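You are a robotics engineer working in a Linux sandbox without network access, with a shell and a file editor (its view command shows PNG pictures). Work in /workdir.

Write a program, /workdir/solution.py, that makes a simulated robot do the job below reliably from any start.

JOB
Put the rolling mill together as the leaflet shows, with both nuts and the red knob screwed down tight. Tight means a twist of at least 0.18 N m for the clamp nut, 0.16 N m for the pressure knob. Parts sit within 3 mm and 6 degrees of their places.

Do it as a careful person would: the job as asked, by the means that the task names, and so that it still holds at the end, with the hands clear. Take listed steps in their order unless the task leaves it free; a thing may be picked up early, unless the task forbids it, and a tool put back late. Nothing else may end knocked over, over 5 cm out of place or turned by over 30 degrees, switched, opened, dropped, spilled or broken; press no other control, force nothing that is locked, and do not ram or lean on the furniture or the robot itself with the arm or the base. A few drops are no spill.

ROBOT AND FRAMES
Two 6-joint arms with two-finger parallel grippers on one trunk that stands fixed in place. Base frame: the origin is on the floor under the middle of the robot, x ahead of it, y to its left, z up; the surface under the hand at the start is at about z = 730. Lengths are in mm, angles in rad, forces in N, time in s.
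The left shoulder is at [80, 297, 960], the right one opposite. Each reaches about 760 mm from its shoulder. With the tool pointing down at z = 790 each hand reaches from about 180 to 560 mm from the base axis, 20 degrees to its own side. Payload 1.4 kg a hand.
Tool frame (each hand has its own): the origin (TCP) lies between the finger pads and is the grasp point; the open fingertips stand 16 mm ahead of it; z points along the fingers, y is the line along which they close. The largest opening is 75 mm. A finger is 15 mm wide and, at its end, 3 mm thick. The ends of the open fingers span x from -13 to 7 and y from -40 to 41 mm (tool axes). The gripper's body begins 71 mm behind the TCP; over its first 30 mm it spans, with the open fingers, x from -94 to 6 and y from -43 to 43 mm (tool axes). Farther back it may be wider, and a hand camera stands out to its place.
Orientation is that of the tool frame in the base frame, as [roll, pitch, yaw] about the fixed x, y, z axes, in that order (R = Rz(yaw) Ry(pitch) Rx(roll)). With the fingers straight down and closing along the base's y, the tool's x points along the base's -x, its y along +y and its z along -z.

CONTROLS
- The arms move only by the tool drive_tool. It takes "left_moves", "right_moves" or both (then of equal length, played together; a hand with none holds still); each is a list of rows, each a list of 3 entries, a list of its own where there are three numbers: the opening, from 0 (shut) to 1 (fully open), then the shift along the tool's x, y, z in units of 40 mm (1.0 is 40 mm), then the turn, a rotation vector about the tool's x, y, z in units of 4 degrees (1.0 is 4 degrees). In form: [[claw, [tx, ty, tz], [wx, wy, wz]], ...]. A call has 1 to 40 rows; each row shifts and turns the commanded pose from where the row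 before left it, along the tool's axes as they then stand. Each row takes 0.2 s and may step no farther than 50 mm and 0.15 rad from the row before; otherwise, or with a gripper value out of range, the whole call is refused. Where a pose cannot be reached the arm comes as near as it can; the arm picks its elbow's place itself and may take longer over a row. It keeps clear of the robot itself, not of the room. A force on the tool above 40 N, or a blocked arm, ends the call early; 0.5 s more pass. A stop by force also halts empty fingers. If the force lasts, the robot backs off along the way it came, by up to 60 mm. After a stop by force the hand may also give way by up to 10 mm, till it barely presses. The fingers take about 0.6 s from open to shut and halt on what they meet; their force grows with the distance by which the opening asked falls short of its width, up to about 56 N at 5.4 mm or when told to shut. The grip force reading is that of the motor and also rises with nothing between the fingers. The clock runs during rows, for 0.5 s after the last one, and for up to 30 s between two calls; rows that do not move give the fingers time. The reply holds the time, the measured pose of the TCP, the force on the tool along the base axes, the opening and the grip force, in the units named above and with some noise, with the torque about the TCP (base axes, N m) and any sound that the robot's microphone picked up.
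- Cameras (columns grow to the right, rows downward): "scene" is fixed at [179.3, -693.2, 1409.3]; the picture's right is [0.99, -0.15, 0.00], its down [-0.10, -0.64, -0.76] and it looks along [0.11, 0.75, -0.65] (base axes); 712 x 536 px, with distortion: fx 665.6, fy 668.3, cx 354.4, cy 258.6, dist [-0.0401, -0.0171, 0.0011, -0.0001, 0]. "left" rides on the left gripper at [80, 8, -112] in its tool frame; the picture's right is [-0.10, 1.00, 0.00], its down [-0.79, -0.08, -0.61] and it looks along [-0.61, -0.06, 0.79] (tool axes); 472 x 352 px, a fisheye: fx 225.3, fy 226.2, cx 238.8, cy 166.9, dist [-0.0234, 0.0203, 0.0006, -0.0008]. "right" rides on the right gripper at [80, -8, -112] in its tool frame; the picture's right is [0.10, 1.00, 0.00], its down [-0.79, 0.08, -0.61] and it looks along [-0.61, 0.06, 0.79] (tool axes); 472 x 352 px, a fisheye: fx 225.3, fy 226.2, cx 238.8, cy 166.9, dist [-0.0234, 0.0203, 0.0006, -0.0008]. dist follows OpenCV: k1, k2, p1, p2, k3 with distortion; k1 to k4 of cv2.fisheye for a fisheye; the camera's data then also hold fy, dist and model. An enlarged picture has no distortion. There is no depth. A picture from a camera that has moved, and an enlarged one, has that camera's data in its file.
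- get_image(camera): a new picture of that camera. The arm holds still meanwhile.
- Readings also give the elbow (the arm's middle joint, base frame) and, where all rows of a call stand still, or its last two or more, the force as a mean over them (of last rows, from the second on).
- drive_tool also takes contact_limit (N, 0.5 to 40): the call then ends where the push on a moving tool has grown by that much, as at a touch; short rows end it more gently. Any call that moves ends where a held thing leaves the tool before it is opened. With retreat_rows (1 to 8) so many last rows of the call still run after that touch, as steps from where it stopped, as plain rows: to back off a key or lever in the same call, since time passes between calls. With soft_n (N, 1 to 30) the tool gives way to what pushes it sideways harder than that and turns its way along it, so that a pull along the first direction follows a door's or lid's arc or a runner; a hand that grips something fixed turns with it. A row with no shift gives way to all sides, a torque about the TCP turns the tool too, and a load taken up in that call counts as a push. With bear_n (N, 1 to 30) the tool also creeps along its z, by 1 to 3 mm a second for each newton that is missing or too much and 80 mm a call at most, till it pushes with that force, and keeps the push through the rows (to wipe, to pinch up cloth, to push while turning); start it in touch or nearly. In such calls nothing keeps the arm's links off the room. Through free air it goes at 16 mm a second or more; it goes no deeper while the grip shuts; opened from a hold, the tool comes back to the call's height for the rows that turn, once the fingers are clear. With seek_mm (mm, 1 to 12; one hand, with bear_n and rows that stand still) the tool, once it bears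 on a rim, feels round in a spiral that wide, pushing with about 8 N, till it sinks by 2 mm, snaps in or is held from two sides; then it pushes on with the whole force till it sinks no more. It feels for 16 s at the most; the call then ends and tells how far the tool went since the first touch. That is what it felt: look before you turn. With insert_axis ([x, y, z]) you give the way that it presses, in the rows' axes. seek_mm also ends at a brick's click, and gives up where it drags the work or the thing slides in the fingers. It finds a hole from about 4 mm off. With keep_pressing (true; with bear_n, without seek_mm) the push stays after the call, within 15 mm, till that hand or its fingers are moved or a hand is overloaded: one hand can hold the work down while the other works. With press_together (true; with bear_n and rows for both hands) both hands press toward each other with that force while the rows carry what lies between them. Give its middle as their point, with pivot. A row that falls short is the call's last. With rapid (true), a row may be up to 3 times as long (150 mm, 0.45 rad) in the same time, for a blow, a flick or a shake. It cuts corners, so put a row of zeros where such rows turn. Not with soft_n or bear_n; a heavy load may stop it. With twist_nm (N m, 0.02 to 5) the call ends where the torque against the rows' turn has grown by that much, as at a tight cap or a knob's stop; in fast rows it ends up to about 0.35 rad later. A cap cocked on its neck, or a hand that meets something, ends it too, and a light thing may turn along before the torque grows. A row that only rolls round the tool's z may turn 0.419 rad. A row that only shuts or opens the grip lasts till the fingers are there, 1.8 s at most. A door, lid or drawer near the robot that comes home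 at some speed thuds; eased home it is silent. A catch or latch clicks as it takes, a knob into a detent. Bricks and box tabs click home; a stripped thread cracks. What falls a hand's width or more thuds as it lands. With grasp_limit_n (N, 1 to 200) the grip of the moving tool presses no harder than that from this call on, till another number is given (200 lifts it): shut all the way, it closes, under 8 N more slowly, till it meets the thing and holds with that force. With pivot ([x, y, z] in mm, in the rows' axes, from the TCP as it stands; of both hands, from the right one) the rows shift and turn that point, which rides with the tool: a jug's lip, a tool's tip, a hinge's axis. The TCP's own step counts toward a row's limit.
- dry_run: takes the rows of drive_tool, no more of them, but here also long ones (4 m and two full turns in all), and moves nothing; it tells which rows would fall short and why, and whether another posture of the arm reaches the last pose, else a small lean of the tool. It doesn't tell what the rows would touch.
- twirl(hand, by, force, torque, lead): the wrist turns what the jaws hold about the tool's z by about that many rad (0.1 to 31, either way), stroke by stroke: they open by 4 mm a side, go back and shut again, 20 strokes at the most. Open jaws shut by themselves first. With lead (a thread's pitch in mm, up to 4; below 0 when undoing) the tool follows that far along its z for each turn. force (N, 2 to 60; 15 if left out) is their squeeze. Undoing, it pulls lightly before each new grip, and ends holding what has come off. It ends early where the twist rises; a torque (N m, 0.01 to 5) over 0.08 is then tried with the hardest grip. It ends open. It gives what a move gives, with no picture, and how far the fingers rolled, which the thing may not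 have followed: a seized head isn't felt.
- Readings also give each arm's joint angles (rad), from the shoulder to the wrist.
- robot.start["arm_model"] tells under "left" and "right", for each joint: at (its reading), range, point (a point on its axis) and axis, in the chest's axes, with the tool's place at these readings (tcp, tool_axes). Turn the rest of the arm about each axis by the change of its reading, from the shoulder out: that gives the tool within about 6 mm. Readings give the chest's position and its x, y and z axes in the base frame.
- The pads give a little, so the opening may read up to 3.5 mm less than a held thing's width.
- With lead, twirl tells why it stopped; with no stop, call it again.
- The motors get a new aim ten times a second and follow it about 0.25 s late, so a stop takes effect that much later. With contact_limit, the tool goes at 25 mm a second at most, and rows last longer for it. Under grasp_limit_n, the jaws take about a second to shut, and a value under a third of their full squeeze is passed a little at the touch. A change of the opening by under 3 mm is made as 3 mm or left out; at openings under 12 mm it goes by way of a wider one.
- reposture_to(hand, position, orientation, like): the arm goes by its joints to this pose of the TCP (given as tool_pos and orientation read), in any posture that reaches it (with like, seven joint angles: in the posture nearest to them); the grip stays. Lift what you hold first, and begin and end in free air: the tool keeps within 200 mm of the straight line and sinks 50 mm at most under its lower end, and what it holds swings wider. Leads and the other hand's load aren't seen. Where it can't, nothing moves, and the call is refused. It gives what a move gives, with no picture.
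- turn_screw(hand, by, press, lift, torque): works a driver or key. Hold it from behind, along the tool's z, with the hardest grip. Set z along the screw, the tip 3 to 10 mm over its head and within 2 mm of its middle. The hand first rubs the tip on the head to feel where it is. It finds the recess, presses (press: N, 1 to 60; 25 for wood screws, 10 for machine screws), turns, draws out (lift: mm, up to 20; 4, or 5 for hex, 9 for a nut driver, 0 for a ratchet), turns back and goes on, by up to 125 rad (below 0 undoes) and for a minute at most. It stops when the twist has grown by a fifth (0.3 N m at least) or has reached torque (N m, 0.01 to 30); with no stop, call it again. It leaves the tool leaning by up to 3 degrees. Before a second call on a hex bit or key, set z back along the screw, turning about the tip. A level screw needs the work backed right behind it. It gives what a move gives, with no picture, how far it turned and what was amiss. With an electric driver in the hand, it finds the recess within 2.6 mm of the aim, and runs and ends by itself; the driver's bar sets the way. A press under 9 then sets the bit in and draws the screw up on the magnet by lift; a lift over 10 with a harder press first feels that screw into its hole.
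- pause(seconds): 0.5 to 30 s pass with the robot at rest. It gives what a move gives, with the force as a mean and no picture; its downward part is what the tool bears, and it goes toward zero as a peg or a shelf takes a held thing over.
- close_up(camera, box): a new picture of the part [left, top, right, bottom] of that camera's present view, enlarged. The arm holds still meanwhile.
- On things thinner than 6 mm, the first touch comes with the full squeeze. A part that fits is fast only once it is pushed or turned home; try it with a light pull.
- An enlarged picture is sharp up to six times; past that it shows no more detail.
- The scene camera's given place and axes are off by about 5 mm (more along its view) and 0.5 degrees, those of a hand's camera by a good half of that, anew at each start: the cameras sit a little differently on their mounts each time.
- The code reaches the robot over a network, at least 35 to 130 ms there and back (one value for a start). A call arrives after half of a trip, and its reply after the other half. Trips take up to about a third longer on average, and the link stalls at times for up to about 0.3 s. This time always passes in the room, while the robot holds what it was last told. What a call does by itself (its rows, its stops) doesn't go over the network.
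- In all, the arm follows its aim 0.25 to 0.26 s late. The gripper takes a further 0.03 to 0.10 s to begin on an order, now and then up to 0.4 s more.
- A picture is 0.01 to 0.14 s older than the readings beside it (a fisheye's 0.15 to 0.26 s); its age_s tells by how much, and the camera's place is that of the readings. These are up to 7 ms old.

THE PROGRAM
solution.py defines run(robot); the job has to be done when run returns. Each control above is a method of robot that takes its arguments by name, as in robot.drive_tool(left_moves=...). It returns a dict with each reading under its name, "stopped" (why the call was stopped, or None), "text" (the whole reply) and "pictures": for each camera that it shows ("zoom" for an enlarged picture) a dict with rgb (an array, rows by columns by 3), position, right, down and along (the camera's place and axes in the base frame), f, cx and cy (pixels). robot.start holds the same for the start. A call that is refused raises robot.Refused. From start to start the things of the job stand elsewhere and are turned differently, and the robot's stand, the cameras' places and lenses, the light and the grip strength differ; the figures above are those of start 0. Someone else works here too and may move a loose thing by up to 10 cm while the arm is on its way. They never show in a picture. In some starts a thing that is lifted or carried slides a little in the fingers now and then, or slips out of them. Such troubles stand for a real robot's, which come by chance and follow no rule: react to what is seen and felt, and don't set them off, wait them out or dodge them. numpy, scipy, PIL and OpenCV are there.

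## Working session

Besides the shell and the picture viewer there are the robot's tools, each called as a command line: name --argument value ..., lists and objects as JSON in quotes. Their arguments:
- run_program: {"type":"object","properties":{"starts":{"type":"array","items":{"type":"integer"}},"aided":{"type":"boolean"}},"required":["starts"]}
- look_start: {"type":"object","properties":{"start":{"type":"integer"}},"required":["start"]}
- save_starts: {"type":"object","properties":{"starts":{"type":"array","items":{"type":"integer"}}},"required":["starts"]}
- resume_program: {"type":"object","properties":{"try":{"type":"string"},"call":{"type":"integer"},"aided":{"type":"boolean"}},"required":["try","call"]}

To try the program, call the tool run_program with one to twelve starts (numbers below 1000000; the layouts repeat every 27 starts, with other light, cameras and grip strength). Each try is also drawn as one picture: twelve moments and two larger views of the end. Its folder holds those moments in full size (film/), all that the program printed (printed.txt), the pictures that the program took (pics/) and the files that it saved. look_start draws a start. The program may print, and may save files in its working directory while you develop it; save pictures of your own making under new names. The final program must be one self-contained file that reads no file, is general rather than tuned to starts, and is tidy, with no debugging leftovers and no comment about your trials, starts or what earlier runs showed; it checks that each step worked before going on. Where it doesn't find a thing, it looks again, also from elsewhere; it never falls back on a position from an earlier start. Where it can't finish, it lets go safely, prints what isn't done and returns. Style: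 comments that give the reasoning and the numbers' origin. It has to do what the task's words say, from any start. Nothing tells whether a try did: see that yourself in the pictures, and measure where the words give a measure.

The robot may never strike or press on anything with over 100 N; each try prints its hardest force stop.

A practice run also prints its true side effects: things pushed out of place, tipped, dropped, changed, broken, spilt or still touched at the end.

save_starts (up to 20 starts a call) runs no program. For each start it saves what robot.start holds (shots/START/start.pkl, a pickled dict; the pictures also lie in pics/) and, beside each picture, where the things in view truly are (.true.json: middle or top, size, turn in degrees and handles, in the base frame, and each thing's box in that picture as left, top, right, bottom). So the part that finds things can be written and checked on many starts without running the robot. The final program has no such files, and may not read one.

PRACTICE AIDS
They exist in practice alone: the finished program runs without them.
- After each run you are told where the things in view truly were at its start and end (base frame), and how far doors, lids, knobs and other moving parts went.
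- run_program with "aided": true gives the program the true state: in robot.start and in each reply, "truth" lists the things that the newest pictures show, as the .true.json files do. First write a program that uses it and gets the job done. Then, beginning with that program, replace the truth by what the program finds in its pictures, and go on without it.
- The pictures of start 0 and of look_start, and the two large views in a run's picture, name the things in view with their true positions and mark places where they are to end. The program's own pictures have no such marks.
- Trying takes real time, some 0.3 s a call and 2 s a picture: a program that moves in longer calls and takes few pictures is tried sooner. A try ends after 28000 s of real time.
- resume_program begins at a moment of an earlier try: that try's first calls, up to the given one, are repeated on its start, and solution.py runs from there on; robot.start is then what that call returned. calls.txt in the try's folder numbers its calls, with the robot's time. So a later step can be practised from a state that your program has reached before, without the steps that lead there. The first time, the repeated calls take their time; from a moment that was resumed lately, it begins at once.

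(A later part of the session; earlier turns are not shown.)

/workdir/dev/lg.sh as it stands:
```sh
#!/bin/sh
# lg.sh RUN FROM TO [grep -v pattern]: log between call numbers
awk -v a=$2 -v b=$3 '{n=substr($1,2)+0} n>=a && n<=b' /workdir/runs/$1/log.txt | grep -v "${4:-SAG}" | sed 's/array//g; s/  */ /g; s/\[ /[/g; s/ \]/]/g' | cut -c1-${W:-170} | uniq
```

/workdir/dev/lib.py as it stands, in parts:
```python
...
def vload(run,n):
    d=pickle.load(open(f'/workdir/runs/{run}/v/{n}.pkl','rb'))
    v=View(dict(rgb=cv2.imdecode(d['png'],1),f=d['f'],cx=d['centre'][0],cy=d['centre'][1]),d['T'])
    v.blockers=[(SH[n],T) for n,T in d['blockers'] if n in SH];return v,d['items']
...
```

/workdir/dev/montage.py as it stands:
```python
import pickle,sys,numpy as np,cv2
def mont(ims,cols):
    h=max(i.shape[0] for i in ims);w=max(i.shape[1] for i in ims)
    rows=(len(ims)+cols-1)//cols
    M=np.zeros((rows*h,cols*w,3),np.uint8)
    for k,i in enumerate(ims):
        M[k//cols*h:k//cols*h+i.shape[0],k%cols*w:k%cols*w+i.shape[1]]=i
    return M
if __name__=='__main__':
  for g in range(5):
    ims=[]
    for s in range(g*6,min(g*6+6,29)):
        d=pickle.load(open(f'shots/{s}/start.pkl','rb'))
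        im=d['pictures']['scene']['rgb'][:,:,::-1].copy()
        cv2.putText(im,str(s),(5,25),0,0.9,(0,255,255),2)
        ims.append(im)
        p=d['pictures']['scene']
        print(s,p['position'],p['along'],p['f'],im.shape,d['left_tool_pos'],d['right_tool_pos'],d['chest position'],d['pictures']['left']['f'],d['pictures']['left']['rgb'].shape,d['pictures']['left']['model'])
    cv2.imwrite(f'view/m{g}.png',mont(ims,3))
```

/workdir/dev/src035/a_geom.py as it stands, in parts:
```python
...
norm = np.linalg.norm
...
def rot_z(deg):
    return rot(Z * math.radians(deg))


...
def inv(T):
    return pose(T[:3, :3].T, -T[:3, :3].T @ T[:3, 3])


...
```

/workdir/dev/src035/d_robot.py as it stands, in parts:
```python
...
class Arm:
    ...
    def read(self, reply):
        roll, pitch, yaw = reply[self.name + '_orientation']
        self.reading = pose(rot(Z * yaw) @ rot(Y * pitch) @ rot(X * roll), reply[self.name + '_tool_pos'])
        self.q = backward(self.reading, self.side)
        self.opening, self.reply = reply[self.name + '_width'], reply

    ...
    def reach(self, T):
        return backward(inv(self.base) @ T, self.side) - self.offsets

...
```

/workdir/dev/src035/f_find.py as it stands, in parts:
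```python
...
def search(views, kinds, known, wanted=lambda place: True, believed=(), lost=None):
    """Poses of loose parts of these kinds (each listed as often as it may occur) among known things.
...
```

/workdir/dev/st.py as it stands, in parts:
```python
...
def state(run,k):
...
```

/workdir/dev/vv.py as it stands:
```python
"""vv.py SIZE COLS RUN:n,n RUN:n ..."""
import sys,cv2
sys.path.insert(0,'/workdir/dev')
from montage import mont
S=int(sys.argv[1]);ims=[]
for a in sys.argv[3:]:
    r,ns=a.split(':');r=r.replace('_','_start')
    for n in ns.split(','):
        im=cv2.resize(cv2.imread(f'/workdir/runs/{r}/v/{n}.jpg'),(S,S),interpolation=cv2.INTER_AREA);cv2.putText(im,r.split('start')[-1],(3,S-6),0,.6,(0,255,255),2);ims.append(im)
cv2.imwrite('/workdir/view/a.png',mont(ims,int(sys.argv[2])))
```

```bash
cd /workdir && cat > /tmp/q.py <<'EOF'
exec(open('/workdir/dev/st.py').read())
for run,k,side,ns in(('035_start158',11,0,(246,247,250,253,254,257,260,274,275)),('035_start142',8,1,(19,20,41,190,191,194)),('035_start143',10,0,(219,))):
    F,seats=state(run,k);a=F.arms[side];print(run,'offsets',a.offsets*1000)
    for n in ns:
        v=vload(run,n)[0];print(n,a.reach(v.T@inv(a.mount)))
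    if hasattr(a,'sightings'): print(np.array([s[0] for s in a.sightings]))
EOF
OMP_NUM_THREADS=1 python /tmp/q.py; python dev/vv.py 480 4 035_158:246,247,250,274
```

```text
035_start158 offsets [ -0.13  -7.93   7.55  48.45  36.48 -13.31]
246 [-0.21  1.26  0.74  0.6  -1.   -0.98]
247 [-0.24  1.39  0.46  0.77 -0.97 -1.  ]
250 [-0.54  1.3   0.47  0.62  0.4   0.51]
253 [-0.16  1.27  0.72  0.69 -1.03 -1.05]
254 [-0.22  1.35  0.56  0.7  -0.99 -1.01]
257 [-0.16  1.21  0.87  0.43 -1.14 -0.94]
260 [-0.24  1.39  0.59  0.51 -1.12 -0.91]
274 [-0.58  1.04  1.11 -0.01  0.54  0.41]
275 [-0.58  1.06  1.12 -0.03  0.54  0.41]
[[-1.05  0.34  1.63  0.95  0.47 -1.41]
 [ 0.03  0.39  1.87  0.74 -0.79  1.78]
 [-0.16  0.68  1.08  1.38 -0.73 -1.6 ]
 [-0.94  0.7   0.93  1.46  0.54  1.94]
 [-1.04 -0.45  2.48  0.4   0.57  1.76]
 [-0.43 -0.5   2.44  0.43 -0.28 -1.12]
 [-0.23  0.78  0.84  1.43 -0.45  0.91]
 [-0.56  0.09  1.81  0.76  0.05  1.55]]
035_start142 offsets [ -0.19   4.86   0.48  74.3  -15.22  -9.05]
19 [0.45 1.15 0.9  0.48 0.35 1.88]
20 [0.47 1.26 0.74 0.52 0.33 1.86]
41 [ 0.57  1.42  0.54  0.34  0.13 -0.48]
190 [0.37 1.24 0.61 1.06 0.8  1.66]
191 [0.38 1.37 0.42 1.13 0.8  1.66]
194 [ 0.56  0.98  1.05  0.62 -0.03 -0.11]
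[[ 0.57  0.63  1.11  1.05  0.29 -1.62]
 [ 1.36  0.27  1.83  0.64 -0.68  1.93]
 [ 0.35  0.34  1.62  0.82  0.72  1.87]
 [ 1.16  0.95  0.56  1.32 -0.51 -0.09]
 [ 1.28  0.12  1.98  0.47 -0.69 -2.  ]
 [ 0.51 -0.15  2.46 -0.02  0.36 -1.97]
 [ 0.87  0.67  0.95  1.23  0.04  1.89]
 [ 0.92  0.23  1.81  0.39 -0.14 -0.17]]
035_start143 offsets [ 0.42  0.71  7.61 60.14  1.51  9.47]
219 [ 0.57  1.38  0.49  1.22 -0.51  1.52]
[[-0.07  0.23  1.74  0.91 -0.44  1.48]
 [-1.29  0.1   1.98  1.01  0.79 -1.91]
 [-0.33 -0.67  2.51  0.56 -0.25 -1.94]
 [-0.88  0.61  1.08  1.34  0.53  0.88]
 [-0.84 -0.71  2.6   0.45  0.41  1.59]
 [-0.36  0.43  1.26  1.31 -0.31 -1.71]
 [-0.   -0.78  2.77  0.34 -0.48  1.86]
 [-0.59 -0.03  1.96  0.67  0.02 -0.44]]
```

View /workdir/view/a.png

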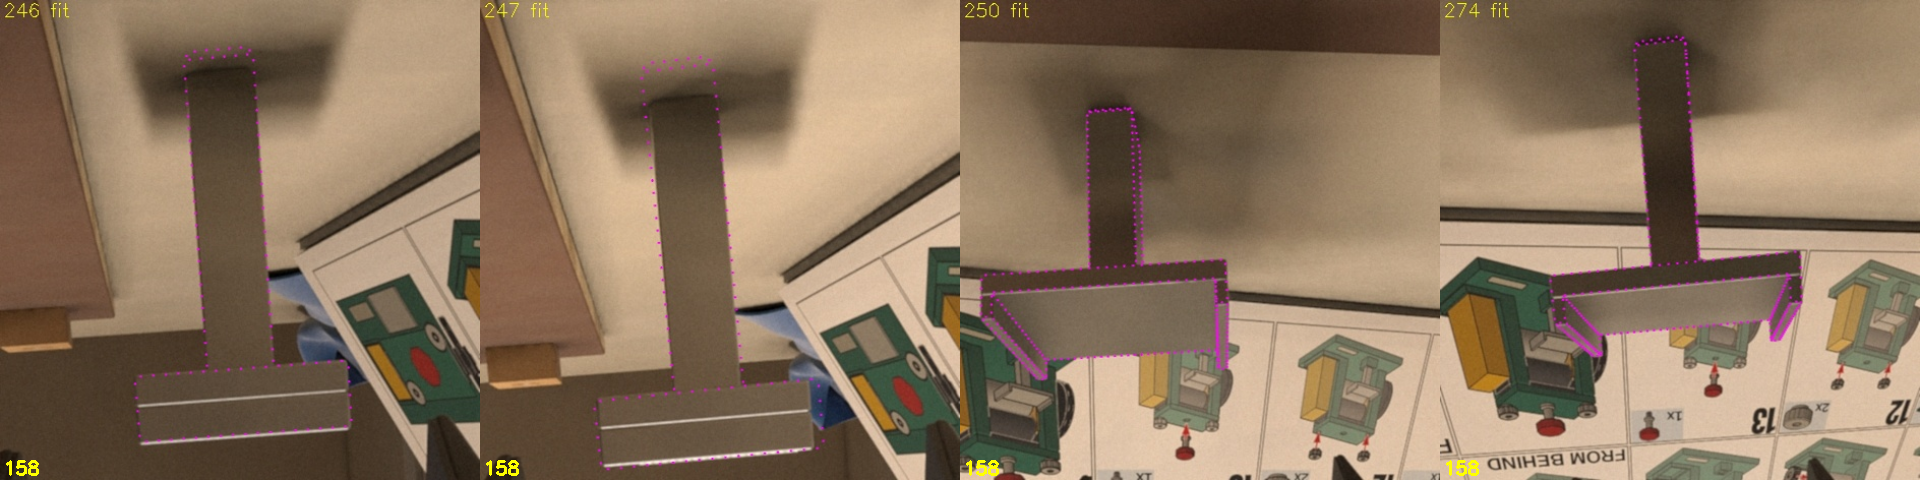

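```bash
cd /workdir && cat > dev/elbow.py <<'EOF'
exec(open('/workdir/dev/st.py').read())
import re
R=[]
for d in sorted(glob.glob('runs/03[2-9]_start*')):
    run=d[5:]
    if not glob.glob(d+'/state0.pkl'): continue
    F,_=state(run,0);cur=None
    for l in open(d+'/log.txt'):
        w=l.split()
        if len(w)<3: continue
        if w[1]=='route':
            m=re.search(r' ([lr]) tilt.*>',l);cur=dict(a=F.arms[m.group(1)=='r'],e=np.zeros(6),run=run,q=None,end=None) if m else None
        elif cur and w[1]=='fit':
            cur['e']+=np.array(l.split('[')[1].split(']')[0].split(),float)
            T=pickle.load(open(f"{d}/v/{w[2][1:]}.pkl",'rb'))['T'];cur['q']=cur['a'].reach(T@inv(cur['a'].mount))
        elif cur and w[1] in('width','SETBACK'):
            cur['end']=w[1]=='width'
            if cur['q'] is not None: R.append(cur)
            cur=None
q=np.array([r['q'] for r in R]);e=np.array([norm(r['e'][:3]) for r in R]);ok=np.array([r['end'] for r in R])
for j,edges in ((2,[0.3,.5,.6,.7,.8,.9,1,1.2,1.5,2,2.4,2.6,3.1]),(1,[-1,-.3,0,.3,.6,.9,1.1,1.2,1.3,1.6]),(3,[-1.6,-1,-.5,0,.5,1,1.2,1.4,1.6]),(4,[-1.6,-1,-.5,0,.5,1,1.6])):
    print('joint',j)
    for a,b in zip(edges,edges[1:]):
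        m=(q[:,j]>=a)&(q[:,j]<b)
        if m.any(): print('  %.1f..%.1f n%d err med %.1f max %.1f fail %d'%(a,b,m.sum(),np.median(e[m]),e[m].max(),(~ok[m]).sum()))
for r in R:
    if r['q'][2]<0.8: print(r['run'][9:],r['a'].name[0],r['q'],rot_z(-np.degrees(r['q'][0]))@r['e'][:3],r['end'])
EOF
OMP_NUM_THREADS=1 python dev/elbow.py
```

```text
joint 2
  0.3..0.5 n11 err med 13.2 max 22.4 fail 10
  0.5..0.6 n14 err med 4.6 max 15.6 fail 6
  0.6..0.7 n13 err med 4.4 max 9.7 fail 7
  0.7..0.8 n19 err med 3.9 max 10.7 fail 1
  0.8..0.9 n27 err med 3.7 max 9.2 fail 2
  0.9..1.0 n37 err med 3.8 max 7.1 fail 1
  1.0..1.2 n63 err med 3.0 max 10.7 fail 4
  1.2..1.5 n99 err med 2.5 max 7.4 fail 2
  1.5..2.0 n240 err med 2.7 max 11.2 fail 7
  2.0..2.4 n165 err med 2.5 max 10.0 fail 9
  2.4..2.6 n36 err med 2.1 max 7.0 fail 3
  2.6..3.1 n16 err med 2.6 max 5.2 fail 0
joint 1
  0.0..0.3 n28 err med 2.8 max 7.0 fail 2
  0.3..0.6 n161 err med 2.2 max 11.2 fail 12
  0.6..0.9 n282 err med 2.6 max 10.8 fail 7
  0.9..1.1 n122 err med 2.8 max 7.4 fail 4
  1.1..1.2 n65 err med 2.9 max 9.3 fail 1
  1.2..1.3 n40 err med 4.1 max 22.4 fail 8
  1.3..1.6 n42 err med 4.6 max 22.1 fail 18
joint 3
  -1.0..-0.5 n8 err med 2.8 max 4.9 fail 0
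  -0.5..0.0 n103 err med 2.7 max 10.8 fail 0
  0.0..0.5 n212 err med 2.7 max 13.0 fail 7
  0.5..1.0 n361 err med 2.8 max 22.4 fail 36
  1.0..1.2 n47 err med 2.9 max 15.6 fail 7
  1.2..1.4 n8 err med 3.1 max 14.1 fail 1
  1.4..1.6 n1 err med 0.9 max 0.9 fail 1
joint 4
  -1.6..-1.0 n6 err med 9.0 max 9.7 fail 5
  -1.0..-0.5 n101 err med 2.8 max 22.1 fail 10
  -0.5..0.0 n266 err med 2.8 max 10.8 fail 10
  0.0..0.5 n264 err med 2.7 max 22.4 fail 22
  0.5..1.0 n103 err med 2.2 max 14.2 fail 5
30 r [ 0.33  1.35  0.57  0.81 -0.34 -0.88] [-0.95 -2.74  2.2 ] True
31 l [-1.02  1.35  0.7   1.1  -0.55  1.64] [ 0.68 -1.36  0.9 ] True
31 l [-0.29  1.36  0.75  1.36 -0.64  0.54] [-1.49 -0.24  1.2 ] True
51 r [0.39 1.32 0.74 0.36 0.48 0.51] [4.37 0.92 4.1 ] True
51 r [ 0.36  1.28  0.74  0.46 -0.02 -0.41] [ 6.21 -0.53  4.4 ] True
53 l [-0.36  1.28  0.71  1.24  0.65  1.01] [-1.32 -2.43  2.5 ] True
68 r [-0.1   1.34  0.75  0.21 -0.03  0.04] [1.23 2.64 1.8 ] True
69 l [-0.12  1.36  0.67  0.41 -0.45 -0.44] [ 1.93 -0.17  3.9 ] True
69 r [ 0.59  1.32  0.66  1.22 -0.73 -1.65] [-0.58 -0.33 -3.5 ] True
69 l [0.22 1.41 0.59 0.4  0.37 0.45] [ 2.88 -1.78 -3.1 ] True
69 l [-0.74  1.28  0.62  1.02 -0.19 -0.75] [4.47 1.62 3.7 ] False
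69 r [0.2  1.33 0.73 0.44 0.42 0.45] [-2.28  0.86 -0.4 ] True
69 l [-0.92  1.32  0.71  1.28  0.44 -0.95] [-5.72 -0.43  5.3 ] True
86 r [ 0.51  1.39  0.62  0.39 -0.23 -0.31] [ 1.38 -2.03  2.4 ] True
87 l [-0.52  1.28  0.77  1.27 -0.38  0.93] [ 0.82 -1.61  1.9 ] True
89 r [0.04 1.23 0.75 0.9  0.2  0.91] [ 0.32 -2.01  0.4 ] True
91 l [-0.31  1.26  0.73  0.76  0.67  1.  ] [-0.89  3.39  3.3 ] True
97 l [ 0.4   1.34  0.79  0.9  -0.8   1.8 ] [ 0.44  0.79 -2.9 ] True
97 l [-0.05  1.44  0.53  1.14 -0.55  1.67] [ 0.69 -1.67  0.8 ] True
98 l [-0.03  1.29  0.65  0.91  0.44  1.04] [-0.   0.1  3.8] True
98 l [-0.23  1.4   0.52  1.08 -0.86 -1.33] [ 0.44  2.47 -0.2 ] False
98 l [-0.23  1.4   0.55  1.06 -0.89 -1.33] [-0.36 -3.27 -0.  ] True
121 l [-0.3   1.4   0.57  1.06 -0.4   1.88] [ 0.27 -0.54  3.5 ] True
127 r [ 0.09  1.24  0.75  0.98  0.03 -0.86] [ 5.89 -1.44  3.2 ] True
128 l [-1.13  1.27  0.64  1.17 -0.04  0.1 ] [1.94 1.52 7.1 ] False
128 l [-0.6   1.23  0.52  1.08  0.07  0.42] [11.54  8.81  5.8 ] True
129 l [ 0.36  1.25  0.74  1.01 -0.23 -0.53] [ 0.27 -2.13  3.4 ] True
131 l [-0.24  1.31  0.64  0.62 -1.   -0.96] [ 2.18 -6.47 -1.6 ] False
131 l [-0.54  1.29  0.48  0.62  0.39  0.51] [  2.1  -10.51   1.3 ] False
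131 l [-0.26  1.52  0.33  0.75 -0.99 -0.96] [  6.79 -20.96   1.9 ] False
131 l [-0.25  1.37  0.65  0.43 -1.11 -0.86] [ 2.03 -8.77  0.4 ] False
131 l [-0.54  1.31  0.45  0.64  0.4   0.51] [ 1.61 -8.49  1.4 ] False
131 l [-0.2   1.35  0.6   0.65 -1.02 -1.01] [-0.07 -9.71 -0.5 ] False
131 l [-0.23  1.33  0.62  0.64 -1.01 -0.97] [-0.51 -8.94 -0.8 ] False
131 l [-0.54  1.3   0.48  0.62  0.4   0.5 ] [ 1.14 -9.33  1.4 ] False
131 l [-0.25  1.31  0.77  0.32 -1.09 -0.8 ] [ 1.73 -7.3  -0.1 ] True
142 r [0.47 1.26 0.74 0.52 0.33 1.86] [9.23 3.85 3.8 ] False
142 r [ 0.57  1.42  0.54  0.34  0.13 -0.48] [9.24 4.41 5.3 ] False
142 r [ 0.57  1.42  0.56  0.28  0.21 -0.17] [11.19  3.48  5.7 ] True
142 r [0.38 1.37 0.42 1.13 0.8  1.66] [12.82  4.92  3.5 ] False
142 r [0.38 1.36 0.46 1.14 0.8  1.67] [12.17  3.2   4.1 ] False
142 l [-0.47  1.41  0.56  0.48  0.1  -0.48] [-0.73  1.65  3.4 ] True
143 l [ 0.57  1.38  0.49  1.22 -0.51  1.52] [11.16 -5.02  7.  ] False
143 r [-0.2   1.34  0.77  1.    0.61 -1.97] [ 0.21 -1.59  2.5 ] True
147 l [ 0.35  1.31  0.63  1.08  0.17 -0.58] [1.56 1.35 3.  ] True
147 r [ 0.64  1.18  0.75  0.71 -0.22 -0.39] [-3.9   0.27 -0.3 ] True
153 l [-0.5   1.34  0.66  0.56  0.17  0.37] [ 0.55 -1.64  2.8 ] False
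153 l [-0.5   1.43  0.48  0.66  0.17  0.3 ] [1.38 0.18 2.9 ] True
153 l [-0.19  1.27  0.79  0.58  0.02  0.04] [0.01 2.55 2.6 ] True
154 r [-0.02  1.25  0.78  0.92  0.42 -0.66] [ 5.61 -0.4   4.8 ] True
158 l [-0.24  1.39  0.46  0.77 -0.97 -1.  ] [  1.49 -10.34  -1.4 ] False
158 l [-0.54  1.3   0.47  0.62  0.4   0.51] [  9.54 -20.28   0.6 ] False
158 l [-0.22  1.35  0.56  0.7  -0.99 -1.01] [  0.14 -12.57  -0.7 ] False
158 l [-0.24  1.39  0.59  0.51 -1.12 -0.91] [-0.11 -4.66 -0.1 ] False
158 l [-0.54  1.31  0.44  0.63  0.39  0.51] [ 10.15 -17.93   0.8 ] False
158 l [-0.21  1.35  0.58  0.7  -1.   -1.02] [-1.36 -9.3   0.  ] False
158 l [-0.25  1.37  0.51  0.71 -0.97 -0.96] [  0.6  -12.22  -1.2 ] False
```

```bash
cd /workdir && for r in "158 266 292" "160 372 400" "154 1090 1135"; do set -- $r; echo "== $r"; sh dev/lg.sh 035_start$1 $2 $3 "inspect\|SAG\|REPLY" | cut -c1-150 | head -44; done
```

```text
== 158 266 292
c266 bearing #99 0.66 1484.00 [-0.3 1.1 0.5 0.2 -0.2 0.2]
c267 fit #100 0.91 151.71 [-1.6 -0.3 1.1 0. -0. -0.5]
c267 measure 0.91 151.71 [-0.2 -0.2 0.1 0. -0. -0.5] -1.73
c267 STEP 4 tall bearing block real 908 cpu 129 sim 686 {'drive_tool': 511, 'close_up': 93}
c272 found [24. 102. 17.] 45.47 [('tall bearing block', ([24., 102., 17.]), ([0., 0., 1.]))] 919
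c272 route tall bearing block l tilt15 x[-0.9 -0.4 -0.3] w24+22 s0 @[37. 107. 35.] > l tilt15 x[-1. 0. -0.3] w24+16 s0 @[14. 44. 94.]
c274 fit #103 0.88 444.89 [0. 0.5 1.2 -0. -0. 0.3]
c276 fit #104 0.89 449.22 [0.1 1.2 -0.1 0.1 0. 0.1]
c276 near [0.1 0.7 1.1]
c278 fit #105 0.90 430.17 [0. -0.1 0.1 -0. -0.1 -0.1]
c278 near [0.7 0.1 1.]
c279 width 24.00 24.10
c281 SETBACK the left arm was stopped: stopped in row 7 (left hand): the held thing left the tool; the commanded pose is now the measured one
c288 found [27. 102. 17.] 45.47 [('tall bearing block', ([34., 107., 17.]), ([0., 0., 1.]))] 942
c288 route tall bearing block l tilt0 x[-0.9 -0.4 -0.] w24+22 s0 @[29. 104. 29.] > l tilt0 x[-1. 0. -0.] w24+16 s6 @[-6. 44. 88.]
c290 fit #108 0.83 472.54 [-0.4 -0.3 1.9 -0. 0.3 0.3]
c292 fit #109 0.90 430.51 [0. 0. -0.3 -0.1 0.1 0.1]
c292 near [0.3 0.7 0.]
== 160 372 400
c374 fit #112 0.81 432.55 [0.4 -0. 0.3 -0.2 -1.5 0.]
c374 lined up [0.5 -0.6 0.7 -0.1 -1.5 0.] [0.3 -0.9 -4.2 0.7 0.9 -0.4]
c375 advance 8.69 [1.6 0.1 1. -0.2 -0.3 -0.1]
c379 fit #113 0.90 417.98 [-0.2 1.9 0.5 0.1 -2.6 0.7]
c379 route tall bearing block l tilt18 x[-1. -0. -0.3] w24+22 s0 @[26. 142. 31.] > l tilt15 x[-1. 0. -0.3] w24+16 s0 @[-4. -44. 90.]
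c382 fit #114 0.90 455.19 [-0.2 -1.8 -0.1 0.4 2.3 -0.1]
c384 fit #115 0.92 402.35 [0.6 -0.1 -0.4 -0.2 0.1 0.]
c384 near [0.8 0.4 0.]
c386 fit #116 0.93 409.79 [0.6 0.7 -0.4 -0. -0.1 0.]
c386 near [0.5 0.4 0.7]
c387 width 24.20 24.10
c390 fit #117 0.94 409.93 [-0. 0. 0.5 -0. 0.1 0.1]
c391 SETBACK the left arm was stopped: stopped in row 8 (left hand): the held thing left the tool; the commanded pose is now the measured one
c392 route tall bearing block l tilt16 x[-0.6 -0.8 -0.3] w24+22 s0 @[35. 433. 22.] > l tilt15 x[-1. 0. -0.3] w24+16 s0 @[-4. -44. 90.]
c396 fit #118 0.93 452.07 [0.3 -0.4 3.8 -0. -0.2 -0.1]
c398 fit #119 0.93 427.34 [1.2 -1.4 0.2 -0. 0.1 -0.3]
c398 near [1. 1.3 0.2]
c400 fit #120 0.93 409.85 [-1.4 1.3 -0.3 0.3 0.1 0.4]
c400 near [4.2 1.3 2.9]
== 154 1090 1135
c1092 fit #438 0.64 360.34 [0.3 0.2 -1.4 -0.4 -0.3 0.]
c1092 near [0.8 0.1 1.3]
c1094 STROKE 9 [1.9 -1. 148.] True 34.50 [-0.12, 0.06, -0.27] 159.04
c1098 bearing #439 0.81 383.84 [0.9 1.8 -0.1 0.1 0.2 -0.2]
c1099 fit #440 0.38 326.47 [-1.7 0.8 0.6 -2.8 2. -0.]
c1099 measure 0.38 326.47 [0.2 -0.1 -7. -3.2 1.7 0.] 0.40
c1103 bearing #441 0.76 370.91 [-0.7 -3.1 1.1 -0.3 0.3 -0.3]
c1104 fit #442 0.40 378.98 [-3.5 1.3 0.2 -0.6 -1.2 0.]
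c1104 measure 0.40 378.98 [-0.5 0.6 -9. -1. -1.5 0.] -1.62
c1106 bearing #443 0.79 299.39 [3.4 0.9 -0.7 -0. -0.2 -0.3]
c1107 fit #444 0.42 374.74 [-1.3 -0.5 -1.8 -1.4 1.4 -0.]
c1107 measure 0.42 374.74 [0.3 -0.3 -8.3 -1.8 1.1 0.] 1.96
c1112 bearing #445 0.76 342.98 [-0.6 2.6 0. 0.1 0.2 -0.]
c1113 fit #446 0.45 385.97 [-2. -0.1 -0.3 0.7 -1. 0.]
c1113 measure 0.45 385.97 [-0.2 -0.2 -9.3 0.3 -1.2 0.] -1.29
c1113 SETBACK the pressure knob does not sit in its place
c1116 bearing #447 0.69 470.75 [-0.9 -2.5 -0.9 -0.1 0.4 -0.6]
c1117 fit #448 0.65 378.17 [-2.4 1.9 -0.8 0.2 -0.4 0.]
c1117 measure 0.65 378.17 [0.1 0.4 -9.5 -0.2 -0.6 0.] -1.03
c1117 arc left 240 0.00
c1119 fit #449 0.68 336.88 [0.1 -0.1 1.9 -0.1 -0.1 0.]
c1121 fit #450 0.67 342.98 [0.1 0.2 0. 0. -0. 0.]
c1121 near [1.1 0.6 1.8]
c1123 fit #451 0.67 355.01 [0.1 0.2 -1.6 0. 0.1 -0.]
c1123 near [0.2 0.5 2.]
c1125 fit #452 0.67 355.43 [0.5 0.7 0.7 -0. -0.1 0.]
c1125 near [1.7 0. 0.4]
c1127 fit #453 0.65 378.59 [0.4 -4.3 0.2 -0.4 -0.3 0.]
c1127 near [3.3 1.7 0.3]
c1129 fit #454 0.65 383.75 [-0.3 0.8 -0.6 -0. 0.1 -0.]
c1129 near [0.1 1. 1.9]
c1131 STROKE 0 [0.9 -2.5 147.1] True 34.50 [0.18, 0.4, -0.39] 3.17
c1135 bearing #455 0.77 382.82 [1.1 -4.8 0.6 -1. -0. -0.3]
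```

```bash
cd /workdir && for r in 147 158 143 160; do echo "== $r"; awk '$2=="STEP"{s=$3} s==15 && $2=="arc"{exit} s==15 && ($2=="route"||$2=="lined"||$2=="end"||$2=="jam"||$2=="measure"||$2=="advance")' runs/035_start$r/log.txt | sed 's/array//g; s/  */ /g; s/\[ /[/g; s/ \]/]/g; s/] \[.*//' | cut -c1-150 | uniq | head -50; done
```

```text
== 147
c894 route pressure knob r tilt21 x[-0.7 0.7 0.2] w36+22 s0 @[115. -347. 27.] > r tilt60 x[-0.2 -0.4 -0.9] w36+16 s0 @[-4. -7. 178.]
c913 lined up [-0.6 -0. 1.8 -0.1 0.1 -0.1
c914 advance 11.80 [0.3 0.7 2.4 0.2 -0.1 -0.]
c916 end [0.6 1.4 3. 0.2 -0.1 0.]
c919 end [1.6 2.6 2.4 -1. 0.4 -0.1]
c922 end [2.2 2.9 2.8 -0.8 0.2 -0.]
c922 jam [2.2 2.9 2.8 -0.8 0.2 -0.]
c926 lined up [0.5 0.7 -3.5 0.3 -0.3 -0.1
c927 advance 6.38 [0.3 0.3 4.8 0.4 -0.2 -0.]
c929 advance 6.38 [1.6 -0.1 2.8 0.5 -0.2 -0.]
c930 advance 6.38 [1.5 1.4 2.8 0.9 -0.5 0.1]
c931 advance 6.38 [1.9 1.3 2.4 1.3 -0.8 0.2]
c933 end [1.9 2.5 2.7 0.7 1.2 0.2]
c936 end [2.4 2.9 3.5 0.8 1.1 0.3]
c939 end [3.1 3.7 3.9 0.9 0.6 0.4]
c939 jam [3.1 3.7 3.9 0.9 0.6 0.4]
c943 lined up [-0.5 0.8 1.5 0.3 -0.2 0.1
c944 advance 11.42 [0.6 0.2 4.2 0.2 0.1 0.]
c945 advance 11.42 [1.4 1.2 2.6 0.6 -0.5 0.1]
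c946 advance 11.42 [2.4 2.6 2.6 0.8 -0.8 0.1]
c947 advance 11.42 [4.2 3.2 2.1 1.3 -1.3 0.]
c949 end [5.3 5.8 2.8 1.3 -1.4 0.1]
c952 end [6. 5.1 3.3 1.1 -1.6 -0.]
c955 end [7.3 6.1 3.3 1.5 -2.1 0.1]
c955 jam [7.3 6.1 3.3 1.5 -2.1 0.1]
c959 lined up [0.5 -0.7 -2.2 -0.4 -0. -0.1
c960 advance 7.92 [0.7 -0.2 4.2 0.2 -0.1 -0.1]
c961 advance 7.92 [1.1 0.3 1.7 0.3 -0.3 -0.1]
c963 end [0.1 -1.1 2.2 0.3 -0.4 -0.]
c966 end [0.9 -1.1 2.6 0.3 -0.6 -0.1]
c969 end [1.2 -1.1 3.1 0.3 -0.8 -0.1]
c969 jam [1.2 -1.1 3.1 0.3 -0.8 -0.1]
c973 lined up [0.5 0.1 0.6 0.5 -0.7 -0.1
c974 advance 10.46 [-0.5 -0.6 3.2 0.1 -0.1 -0.1]
c975 advance 10.46 [0.2 -0. 2.1 0.3 -0.2 -0.1]
c977 end [2.1 0.9 2. -0.4 0.2 -0.]
c980 end [2.2 1. 2.1 -0.2 0.3 -0.1]
c983 end [2.1 1.2 2.1 -0.1 0.2 0.]
c983 jam [2.1 1.2 2.1 -0.1 0.2 0.]
c987 lined up [-0.4 -1.3 -3.7 -0.6 0.4 -0.1
c990 lined up [0.3 -0.2 -1.2 -0.3 0. -0.1
c991 advance 8.89 [0.6 -0.1 5.1 0.2 -0.2 -0.1]
c993 advance 8.89 [1.6 -1.3 1.4 0.1 -0.2 -0.4]
c995 end [-0.1 -0.3 1.1 0.9 -1.8 -0.3]
c1000 measure 0.77 377.14 [0.3 0. -0.5 -0. -0.1 0.] 1.31
== 158
c1014 route pressure knob r tilt27 x[0.1 -0.9 0.5] w36+22 s0 @[-107. -225. 26.] > r tilt45 x[-0.5 -0.5 -0.7] w36+16 s0 @[-5. -5. 179.]
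c1031 lined up [-0.2 -0.8 -1.3 0.1 -0.1 0.3
c1032 advance 8.64 [1.1 1. 2.6 0.2 -0.1 -0.1]
c1033 advance 8.64 [3.9 2.6 2.8 0.7 -1. -0.2]
c1034 advance 8.64 [4.4 3.5 2.5 1. -1.4 -0.1]
c1035 advance 8.64 [7.6 5.4 2.5 1.5 -2.1 -0.1]
c1037 end [9. 6.3 3.1 1.4 -1.9 -0.3]
c1040 end [11.4 8.2 3.1 2.1 -2.4 -0.2]
c1043 end [13.5 9.7 3.1 2.5 -2.8 -0.2]
c1043 jam [13.5 9.7 3.1 2.5 -2.8 -0.2]
c1047 lined up [0.7 -0.1 -2.8 -0.2 0.1 -0.1
c1048 advance 7.22 [1.3 -0. 2.1 0.2 -0.2 -0.]
c1050 end [1.3 0.9 2.8 -0. -0.3 -0.2]
c1053 end [2.9 2.4 2.9 0.3 -0.7 -0.2]
c1056 end [3.7 3.5 2.9 0.6 -0.9 -0.1]
c1056 jam [3.7 3.5 2.9 0.6 -0.9 -0.1]
c1060 lined up [1.5 1.9 4.3 0.2 -0.3 -0.4
c1063 lined up [-0.5 1.1 0.9 -0. -0.1 0.1
c1066 lined up [-1.5 -0.8 -3. 0.1 0.1 0.3
c1069 lined up [2.5 0.7 1.1 -0.1 -0.2 -0.3
c1070 advance 11.07 [0.5 -0.4 3.3 0.1 -0.1 0.]
c1071 advance 11.07 [2.6 2.3 2.8 0.5 -0.7 0.1]
c1072 advance 11.07 [5.2 3.8 2.6 1. -1.4 0.1]
c1073 advance 11.07 [6.8 4.8 2.3 1.5 -1.9 0.]
c1075 end [8.7 7.7 3. 1.7 -1.9 0.2]
c1078 end [10.7 9.4 3.1 2. -2.3 0.1]
c1081 end [13.2 11.3 3.3 1.8 -2.6 -0.4]
c1081 jam [13.2 11.3 3.3 1.8 -2.6 -0.4]
c1085 lined up [-1.2 1. -2. -0. 0.1 0.5
c1088 lined up [0.8 1.5 0.4 0.2 -0.2 0.1
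c1091 lined up [0.1 0.2 -0.6 -0. -0.1 0.
c1092 advance 9.40 [0.2 -0.8 2.5 -0.1 -0. -0.]
c1093 advance 9.40 [1.8 0.6 0. 0.2 -0.4 0.1]
c1095 end [0.2 -0. -0.2 0.3 -0.4 0.1]
c1100 measure 0.68 369.74 [-0.1 0. -0.1 0.2 -0.6 0.] -0.27
== 143
c956 route pressure knob r tilt35 x[0.5 0.7 0.5] w36+22 s0 @[167. -361. 19.] > r tilt33 x[-0.4 0.8 0.5] w36+22 s0 @[-68. -243. 28.]
c977 lined up [1.2 -0.4 0.3 -0.4 -0.3 -0.2
c978 advance 7.98 [1.2 -0.2 3.8 0.1 -0.2 -0.]
c979 advance 7.98 [1.3 0.7 1.7 0.5 -0.1 -0.1]
c983 route pressure knob r tilt32 x[0.2 -0.8 0.5] w36+22 s0 @[-75. -245. 26.] > r tilt45 x[-0.5 -0.5 -0.7] w36+16 s0 @[-6. -6. 177.]
c1003 lined up [-1.5 -0.6 -1. -0.2 0.3 0.1
c1006 lined up [-0.7 -0.3 -0.5 -0.1 0. 0.1
c1007 advance 9.56 [-0.4 -0.3 1.9 0. -0.1 0.1]
c1009 end [-0.1 0.4 2.7 0.2 -0.3 0.1]
c1012 end [2.1 2.4 3.1 0.8 -0.7 0.]
c1015 end [3.7 4. 3.1 1.2 -1.1 0.]
c1015 jam [3.7 4. 3.1 1.2 -1.1 0.]
c1019 lined up [2.1 2.6 -1.6 0.4 -0.3 0.
c1022 lined up [0.8 1.4 -0.8 0.2 -0.2 0.
c1025 lined up [0.5 1.2 -1.1 0.2 -0.1 -0.
c1026 advance 8.91 [-1.4 -0.6 2.1 -0.1 0.2 0.1]
c1028 end [-1.6 -0.9 2.5 0.1 0. -0.]
c1031 end [-0.2 -0.3 -0. 0.2 -0.4 -0.1]
c1036 measure 0.73 367.76 [-0. -0.1 -0.2 0.2 -0.4 0.] -0.54
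== 160
c1086 route pressure knob r tilt21 x[-0.9 0.5 0.1] w36+22 s0 @[107. -336. 29.] > r tilt7 x[0.4 -0.9 0.] w36+22 s0 @[-53. -279. 29.]
c1100 lined up [1.1 1.2 1.4 0.3 -0.1 0.2
c1101 advance 9.23 [1.2 0.5 8.7 -0.3 -0.6 -0.2]
c1103 advance 9.23 [2.2 0.9 8.4 -0.8 -0.4 0.1]
c1105 advance 9.23 [1.9 1.7 8.1 -1. -0.7 0.3]
c1106 advance 9.23 [2.9 3.1 7.4 -0.8 -1.5 0.3]
c1114 route pressure knob r tilt27 x[-0.6 0.6 0.5] w36+22 s0 @[-32. -255. 26.] > r tilt45 x[-0.4 -0.6 -0.7] w36+16 s0 @[-3. -6. 179.]
c1131 lined up [-1.1 -0. -0.9 -0.2 -0.1 0.
c1134 lined up [-2. -0.8 -1.8 -0.2 0.2 0.
c1137 lined up [0.8 1.3 0.9 0.2 -0.2 -0.1
c1140 lined up [0.7 1.8 1.2 0.3 -0.2 0.1
c1141 advance 11.16 [1.2 1. 1.9 0.3 -0.2 0.]
c1143 end [0.7 1.6 2.9 0.4 -0.3 0.]
c1146 end [2.1 3.1 2.5 0.9 -0.8 -0.1]
c1149 end [3.9 4. 2.6 1.6 -1. -0.]
c1149 jam [3.9 4. 2.6 1.6 -1. -0.]
c1153 lined up [0. 0.1 -0.1 0.3 -0. -0.1
c1154 advance 9.83 [-0.7 -0.5 2.7 0.1 0. 0.]
c1155 advance 9.83 [0.2 0.1 -1. 0.2 -0. 0.1]
c1157 end [0.4 0.2 -0.7 0.5 -0.5 0.1]
c1162 measure 0.72 368.92 [0.1 -0. -0.4 0.3 -0.6 0.] -0.06
```

```bash
cd /workdir && for r in "136 668 712" "154 625 668" "153 1036 1050" "158 930 942" "158 1100 1112"; do set -- $r; echo "== $r"; sh dev/lg.sh 035_start$1 $2 $3 "inspect\|SAG\|REPLY\|bearing" | sed 's/] \[.*//' | cut -c1-130 | head -30; done
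```

```text
== 136 668 712
c668 fit #271 0.86 455.11 [0. -0.1 -0.1 -0.2 0.1 -0.4]
c672 fit #273 0.89 461.22 [-0.1 0.1 0. 0.2 0. 0.]
c673 lined up [-1.1 2.4 1.9 0.6 -0.1 0.3
c675 fit #275 0.86 464.61 [0.2 0.1 -0.1 0.1 -0.1 0.4]
c676 lined up [0.1 0.2 -0.2 0.2 -0.3 0.6
c677 advance 11.70 [-1.1 -1.9 1.9 -0.1 -0. -0.4]
c678 fit #277 0.89 422.16 [-0.5 -0.1 0.3 -0.3 0.1 -0.5]
c679 end [-1.5 -1.8 2.9 -0.3 0.2 -0.6]
c683 fit #280 0.45 446.96 [5. 0.5 12.8 1.2 -2.4 2.1]
c683 measure 0.45 446.96 [0.9 0.3 16.9 1.2 -2.4 2.1] 5.79
c686 fit #282 0.46 478.18 [2.4 0. 14.6 -0.9 -5. -1.2]
c686 measure 0.46 478.18 [0.4 0. 16.5 -0.9 -5. -1.2] 2.74
c689 fit #284 0.55 400.04 [4.3 1.2 5.6 3.1 10.4 -0.2]
c689 measure 0.55 400.04 [3.9 1.3 2.4 3.1 10.4 -0.2] -3.21
c693 fit #286 0.31 445.39 [-6.3 -0.1 -4.3 3.2 -1.7 0.3]
c693 measure 0.31 445.39 [-6.2 -0.7 -5. 3.2 -1.7 0.3] -0.96
c693 SETBACK the feed rest does not sit in its place
c693 route feed rest r tilt12 x[1. -0. 0.2] w56+19 s0 @[-44. 0. 67.] > r tilt23 x[-0.5 0.8 0.4] w56+19 s0 @[-109. -142. 54.]
c697 fit #287 0.77 350.05 [4. -1.4 3.9 0.1 2.8 -0.]
c699 fit #288 0.83 266.77 [-1.7 -0.4 2.1 -0.5 5.3 -0.8]
c699 near [0.1 1. 0.6]
c701 fit #289 0.75 175.02 [-1.8 -0.3 -0.9 -4.7 -0.7 2.3]
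c701 near [2.7 0.5 2.2]
c703 fit #290 0.82 192.38 [-0.6 -0.9 0. -0.4 0. 0.3]
c703 near [0.6 2.4 3.]
c705 fit #291 0.83 190.01 [0.2 -0.1 0.3 0.1 -0.4 -0.2]
c705 near [0.2 0.9 0.]
c706 width 54.20 55.80
c709 fit #292 0.71 372.26 [-1.9 -0.6 1.9 -2.2 6.7 -0.3]
== 154 625 668
c625 lined up [0.9 0.8 2.4 -0.1 0.1 0.6
c627 fit #260 0.77 471.80 [-0. -0. -0.1 0.1 0. 0.]
c628 lined up [0.4 -1.2 0.6 -0.3 -0.1 -0.
c629 advance 17.00 [-0.5 -0.4 -0.5 0.1 0.1 0.3]
c630 advance 27.83 [-0.3 0.4 0.1 0.1 0.1 -0.1]
c631 fit #262 0.72 457.29 [-0. -0. -0. 0. -0. -0.]
c632 end [-0.1 1.7 -0.1 0.2 0. 0.2]
c634 fit #264 0.71 444.88 [-0. -0. -0. -0. -0. 0.]
c635 end [0.3 -0.2 -0.4 0.2 0.1 0.3]
c640 fit #267 0.70 518.60 [0.4 2.1 -0.8 -0.3 -0. -0.8]
c640 measure 0.70 518.60 [0.4 2.4 -0.1 -0.3 0. -0.8] 0.80
c643 fit #269 0.65 588.69 [0.4 2.2 -0.4 -0.4 0. -0.9]
c643 measure 0.65 588.69 [0.2 2.5 0. -0.4 0. -0.9] 0.54
c646 fit #271 0.69 586.03 [0.5 2.3 -0.3 -0.3 -0. -0.7]
c646 measure 0.69 586.03 [0.5 2.4 -0.3 -0.3 0. -0.7] 0.07
c650 fit #273 0.72 382.10 [1.1 2. -1.2 -0.2 0. -0.8]
c650 measure 0.72 382.10 [0.1 2. -0.1 -0.2 0. -0.8] 1.49
c650 SETBACK the hand wheel does not sit in its place
c650 route hand wheel l tilt15 x[-0. -1. 0.3] w71+4 s0 @[0. 74. 54.] > l tilt15 x[-0. -1. 0.3] w71+4 s0 @[-0. 72. 54.]
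c653 fit #274 0.67 314.42 [0.2 -0.6 -2.9 -0.3 0. 0.2]
c655 fit #275 0.67 234.24 [-0.2 -1.9 3.2 -0.1 -0. -0.4]
c655 near [2.7 0.3 2.8]
c657 fit #276 0.00 0.00 [0. 0. 0. 0. 0. -0.]
c657 near [1.7 0.7 0.4]
c659 fit #277 0.00 0.00 [0. 0. 0. 0. 0. -0.]
c659 near [1.8 0.6 0.5]
c660 width 71.10 70.80
c663 fit #278 0.47 498.80 [0.2 0.1 -9. 2.1 -0. 0.1]
c663 fit #279 0.36 522.74 [-0. -0.1 -0.4 -1.2 0. 0.5]
c665 fit #280 0.71 504.78 [-0. 3.1 -16.9 2.2 -0. -0.3]
== 153 1036 1050
c1036 fit #421 0.93 180.13 [1. -0.2 0. 0.1 -0.5 0.]
c1036 near [1.9 1.2 3.3]
c1038 fit #422 0.92 181.68 [-0.2 0.2 -0.1 0. -0.2 -0.]
c1038 near [0.7 0.2 1.9]
c1040 STROKE 10 [31.1 -45.3 145.8] False 22.40 [0.2, 0.02, 0.1] 133.79
c1043 fit #423 0.93 180.27 [0.6 -0.9 -0.9 0.1 -0.5 0.]
c1043 near [2.3 0.3 3.1]
c1045 fit #424 0.90 181.37 [-1.4 1.3 0.3 0. -0.2 0.]
c1045 near [3.3 1.1 4.5]
c1047 fit #425 0.92 178.72 [-0.3 0.4 -0.4 -0.1 -0. -0.]
c1047 near [2.7 3.1 4.8]
c1049 SETBACK the hand did not get round the clamp nut
== 158 930 942
c930 fit #384 0.82 175.90 [0.5 0.5 -0.4 0.3 -0.4 0.]
c930 measure 0.82 175.90 [-0. 0.2 -0.3 0.3 -0.4 0.] 0.60
c930 arc left 232 0.00
c933 fit #385 0.93 205.44 [-0.3 -0.3 0.6 0.5 0.3 0.]
c935 fit #386 0.92 205.31 [0.7 0.9 -0. 0.1 -0. -0.]
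c935 near [1.8 0.3 0.6]
c937 fit #387 0.91 202.75 [0. -0.2 0.4 -0.2 -0.1 -0.]
c937 near [1.4 0.2 3.5]
c939 fit #388 0.91 203.70 [-0.9 0.7 0.3 0.1 -0. -0.]
c939 near [2.3 0.2 0.3]
c941 fit #389 0.90 202.28 [0.8 0.4 0.5 -0.2 0. 0.]
c941 near [3.1 0.4 4.8]
c941 SETBACK the hand did not get round the clamp nut
== 158 1100 1112
c1100 fit #454 0.68 369.74 [-0.2 -0.2 -0. 0.2 -0.6 0.]
c1100 measure 0.68 369.74 [-0.1 0. -0.1 0.2 -0.6 0.] -0.27
c1100 arc left 160 15.00
c1103 fit #455 0.55 393.12 [-0. -0.9 0.4 0. 0.5 0.]
c1105 fit #456 0.71 371.70 [1.3 2. -0.2 0. -0.8 -0.]
c1105 near [0.9 2.2 0.1]
c1107 fit #457 0.77 379.58 [0.4 0.1 0.8 0. -0.1 0.]
c1107 near [4.2 1.9 6.3]
c1109 fit #458 0.75 378.31 [-0.3 -0.1 -0.3 -0.1 0.1 -0.]
c1109 near [2.2 0.4 1.1]
c1111 fit #459 0.77 379.97 [-0. 0. 0.1 -0. 0.1 -0.]
c1111 near [3.6 0.3 5.]
c1111 SETBACK the hand did not get round the pressure knob
```

```bash
cd /workdir && python -c "
import json,glob
d=json.load(open(glob.glob('shots/0/pics/*scene.true.json')[0]))
L=d if isinstance(d,list) else d.get('things',d)
print([t for t in L if 'wheel' in t['name']], set(k for t in L for k in t))
"; sh dev/lg.sh 035_start154 663 720 "inspect\|SAG\|REPLY\|bearing" | sed 's/] \[.*//' | cut -c1-130 | head -30; for d in runs/03[345]_start*; do echo -n "${d#runs/???_start}:"; awk '$2=="STEP"{s=$3} (s==10) && $2=="measure"{m=$6} END{printf "%s ", m}' <(sed 's/\[ */[/; s/[][]//g' $d/log.txt); done; echo; ls runs/035_start142 | head -30
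```

```text
[{'name': 'hand wheel', 'centre': [559.0, 310.0, 749.0], 'size': [20.0, 72.0, 72.0], 'yaw': -180.0, 'tilt': 79, 'foot_top_z': [719.0, 778.0], 'box': [459, 149, 494, 175]}] {'tilt', 'foot_top_z', 'yaw', 'size', 'name', 'box', 'centre'}
c663 fit #278 0.47 498.80 [0.2 0.1 -9. 2.1 -0. 0.1]
c663 fit #279 0.36 522.74 [-0. -0.1 -0.4 -1.2 0. 0.5]
c665 fit #280 0.71 504.78 [-0. 3.1 -16.9 2.2 -0. -0.3]
c669 fit #282 0.74 499.78 [0. 0. -0.1 -0.1 0. -0.]
c670 lined up [2.3 -0. 2.1 -0.3 -0.3 0.1
c672 fit #284 0.74 499.30 [0. -0. 0. -0.1 0. 0.]
c673 lined up [0.8 -2.6 2.1 -0.3 -0.3 -0.1
c675 fit #286 0.74 500.14 [0. -0. -0.1 -0.1 0. 0.]
c676 lined up [-0.5 -2.1 0.3 -0.4 -0.2 -0.1
c677 advance 17.00 [0.6 -0.4 -0.4 -0.4 -0. 0.1]
c678 advance 27.08 [0. -1.2 0.1 -0.2 -0.1 0.]
c679 fit #288 0.95 37.43 [0. -0.3 0.1 -0.4 -0. -0.]
c680 end [-0.2 0.9 -0.2 -0.2 -0.1 0.3]
c682 fit #290 0.79 95.35 [0.6 -0.8 1.9 0.2 -0. -0.6]
c683 end [0.1 -0.3 -0.7 -0.2 -0.1 0.3]
c688 fit #293 0.66 275.13 [-0. -0.2 0.3 0.4 0. 0.4]
c688 measure 0.66 275.13 [-0. -0.1 0. 0.4 0. 0.4] -0.28
c688 STEP 11 feed rest real 1859 cpu 295 sim 1609 {'drive_tool': 1152, 'close_up': 193}
c692 found [127. 107. 23.] 63.76 [('feed rest', ([127., 106., 32.]), ([0., 0., 1.]))] 1870
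c692 route feed rest l tilt15 x[-0.6 0.8 -0.3] w34+22 s0 @[125. 108. 53.] > l tilt15 x[-0.8 -0.5 -0.3] w34+22 s0 @[28. 149. 53.]
c694 fit #296 0.82 382.67 [0.6 2.5 -2.2 -0.3 -0.3 0.7]
c696 fit #297 0.83 382.78 [-0.2 0.1 0.2 -0.2 0.1 -0.1]
c696 near [1.2 0.2 1.]
c698 fit #298 0.82 411.84 [-0.7 -3.9 -0.6 -0. 0. -0.3]
c698 near [0.9 3.7 2.6]
c700 fit #299 0.84 391.42 [0.8 1.1 1.7 -0. -0.1 0.1]
c700 near [0.5 1.6 2.]
c701 width 33.00 33.80
c704 fit #300 0.79 406.66 [0.5 0.2 0. 1.4 -1. -0.1]
c708 fit #301 0.84 409.86 [0.2 0.3 -0.4 0.2 0.2 0.4]
104: 86:0.7 87:0.6 89:1.3 90:1.2 91:0.7 97:1.4 98:0.7 108:0.7 110:1.3 121:-0. 127:1.2 128:2. 129:1.9 131:0.6 133:1. 136:0.9 142:1.7 143:0.5 147:1.1 153:1.1 154:-0.1 158:1.1 160:0.6 
calls.txt
film
film.png
log.txt
pics
printed.txt
solution.py
state-1.pkl
state0.pkl
state1.pkl
state10.pkl
state11.pkl
state12.pkl
state13.pkl
state14.pkl
state15.pkl
state2.pkl
state3.pkl
state4.pkl
state5.pkl
state6.pkl
state7.pkl
state8.pkl
state9.pkl
survey.pkl
v
```

View /workdir/runs/035_start142/film.png

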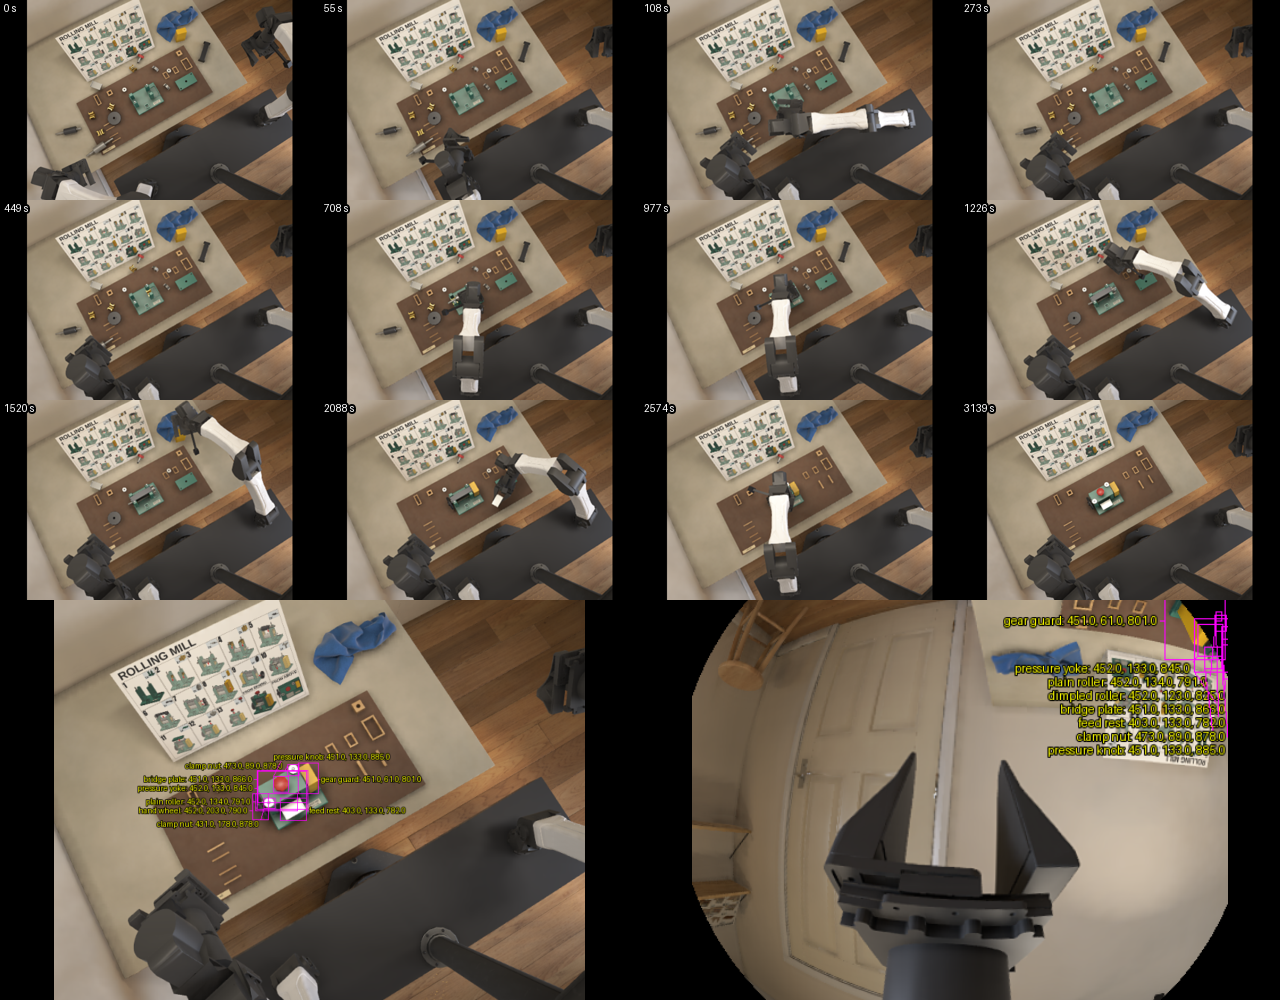

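```bash
cd /workdir && python dev/vv.py 400 4 035_154:275,277,278,280
```

```text
(no output)
```

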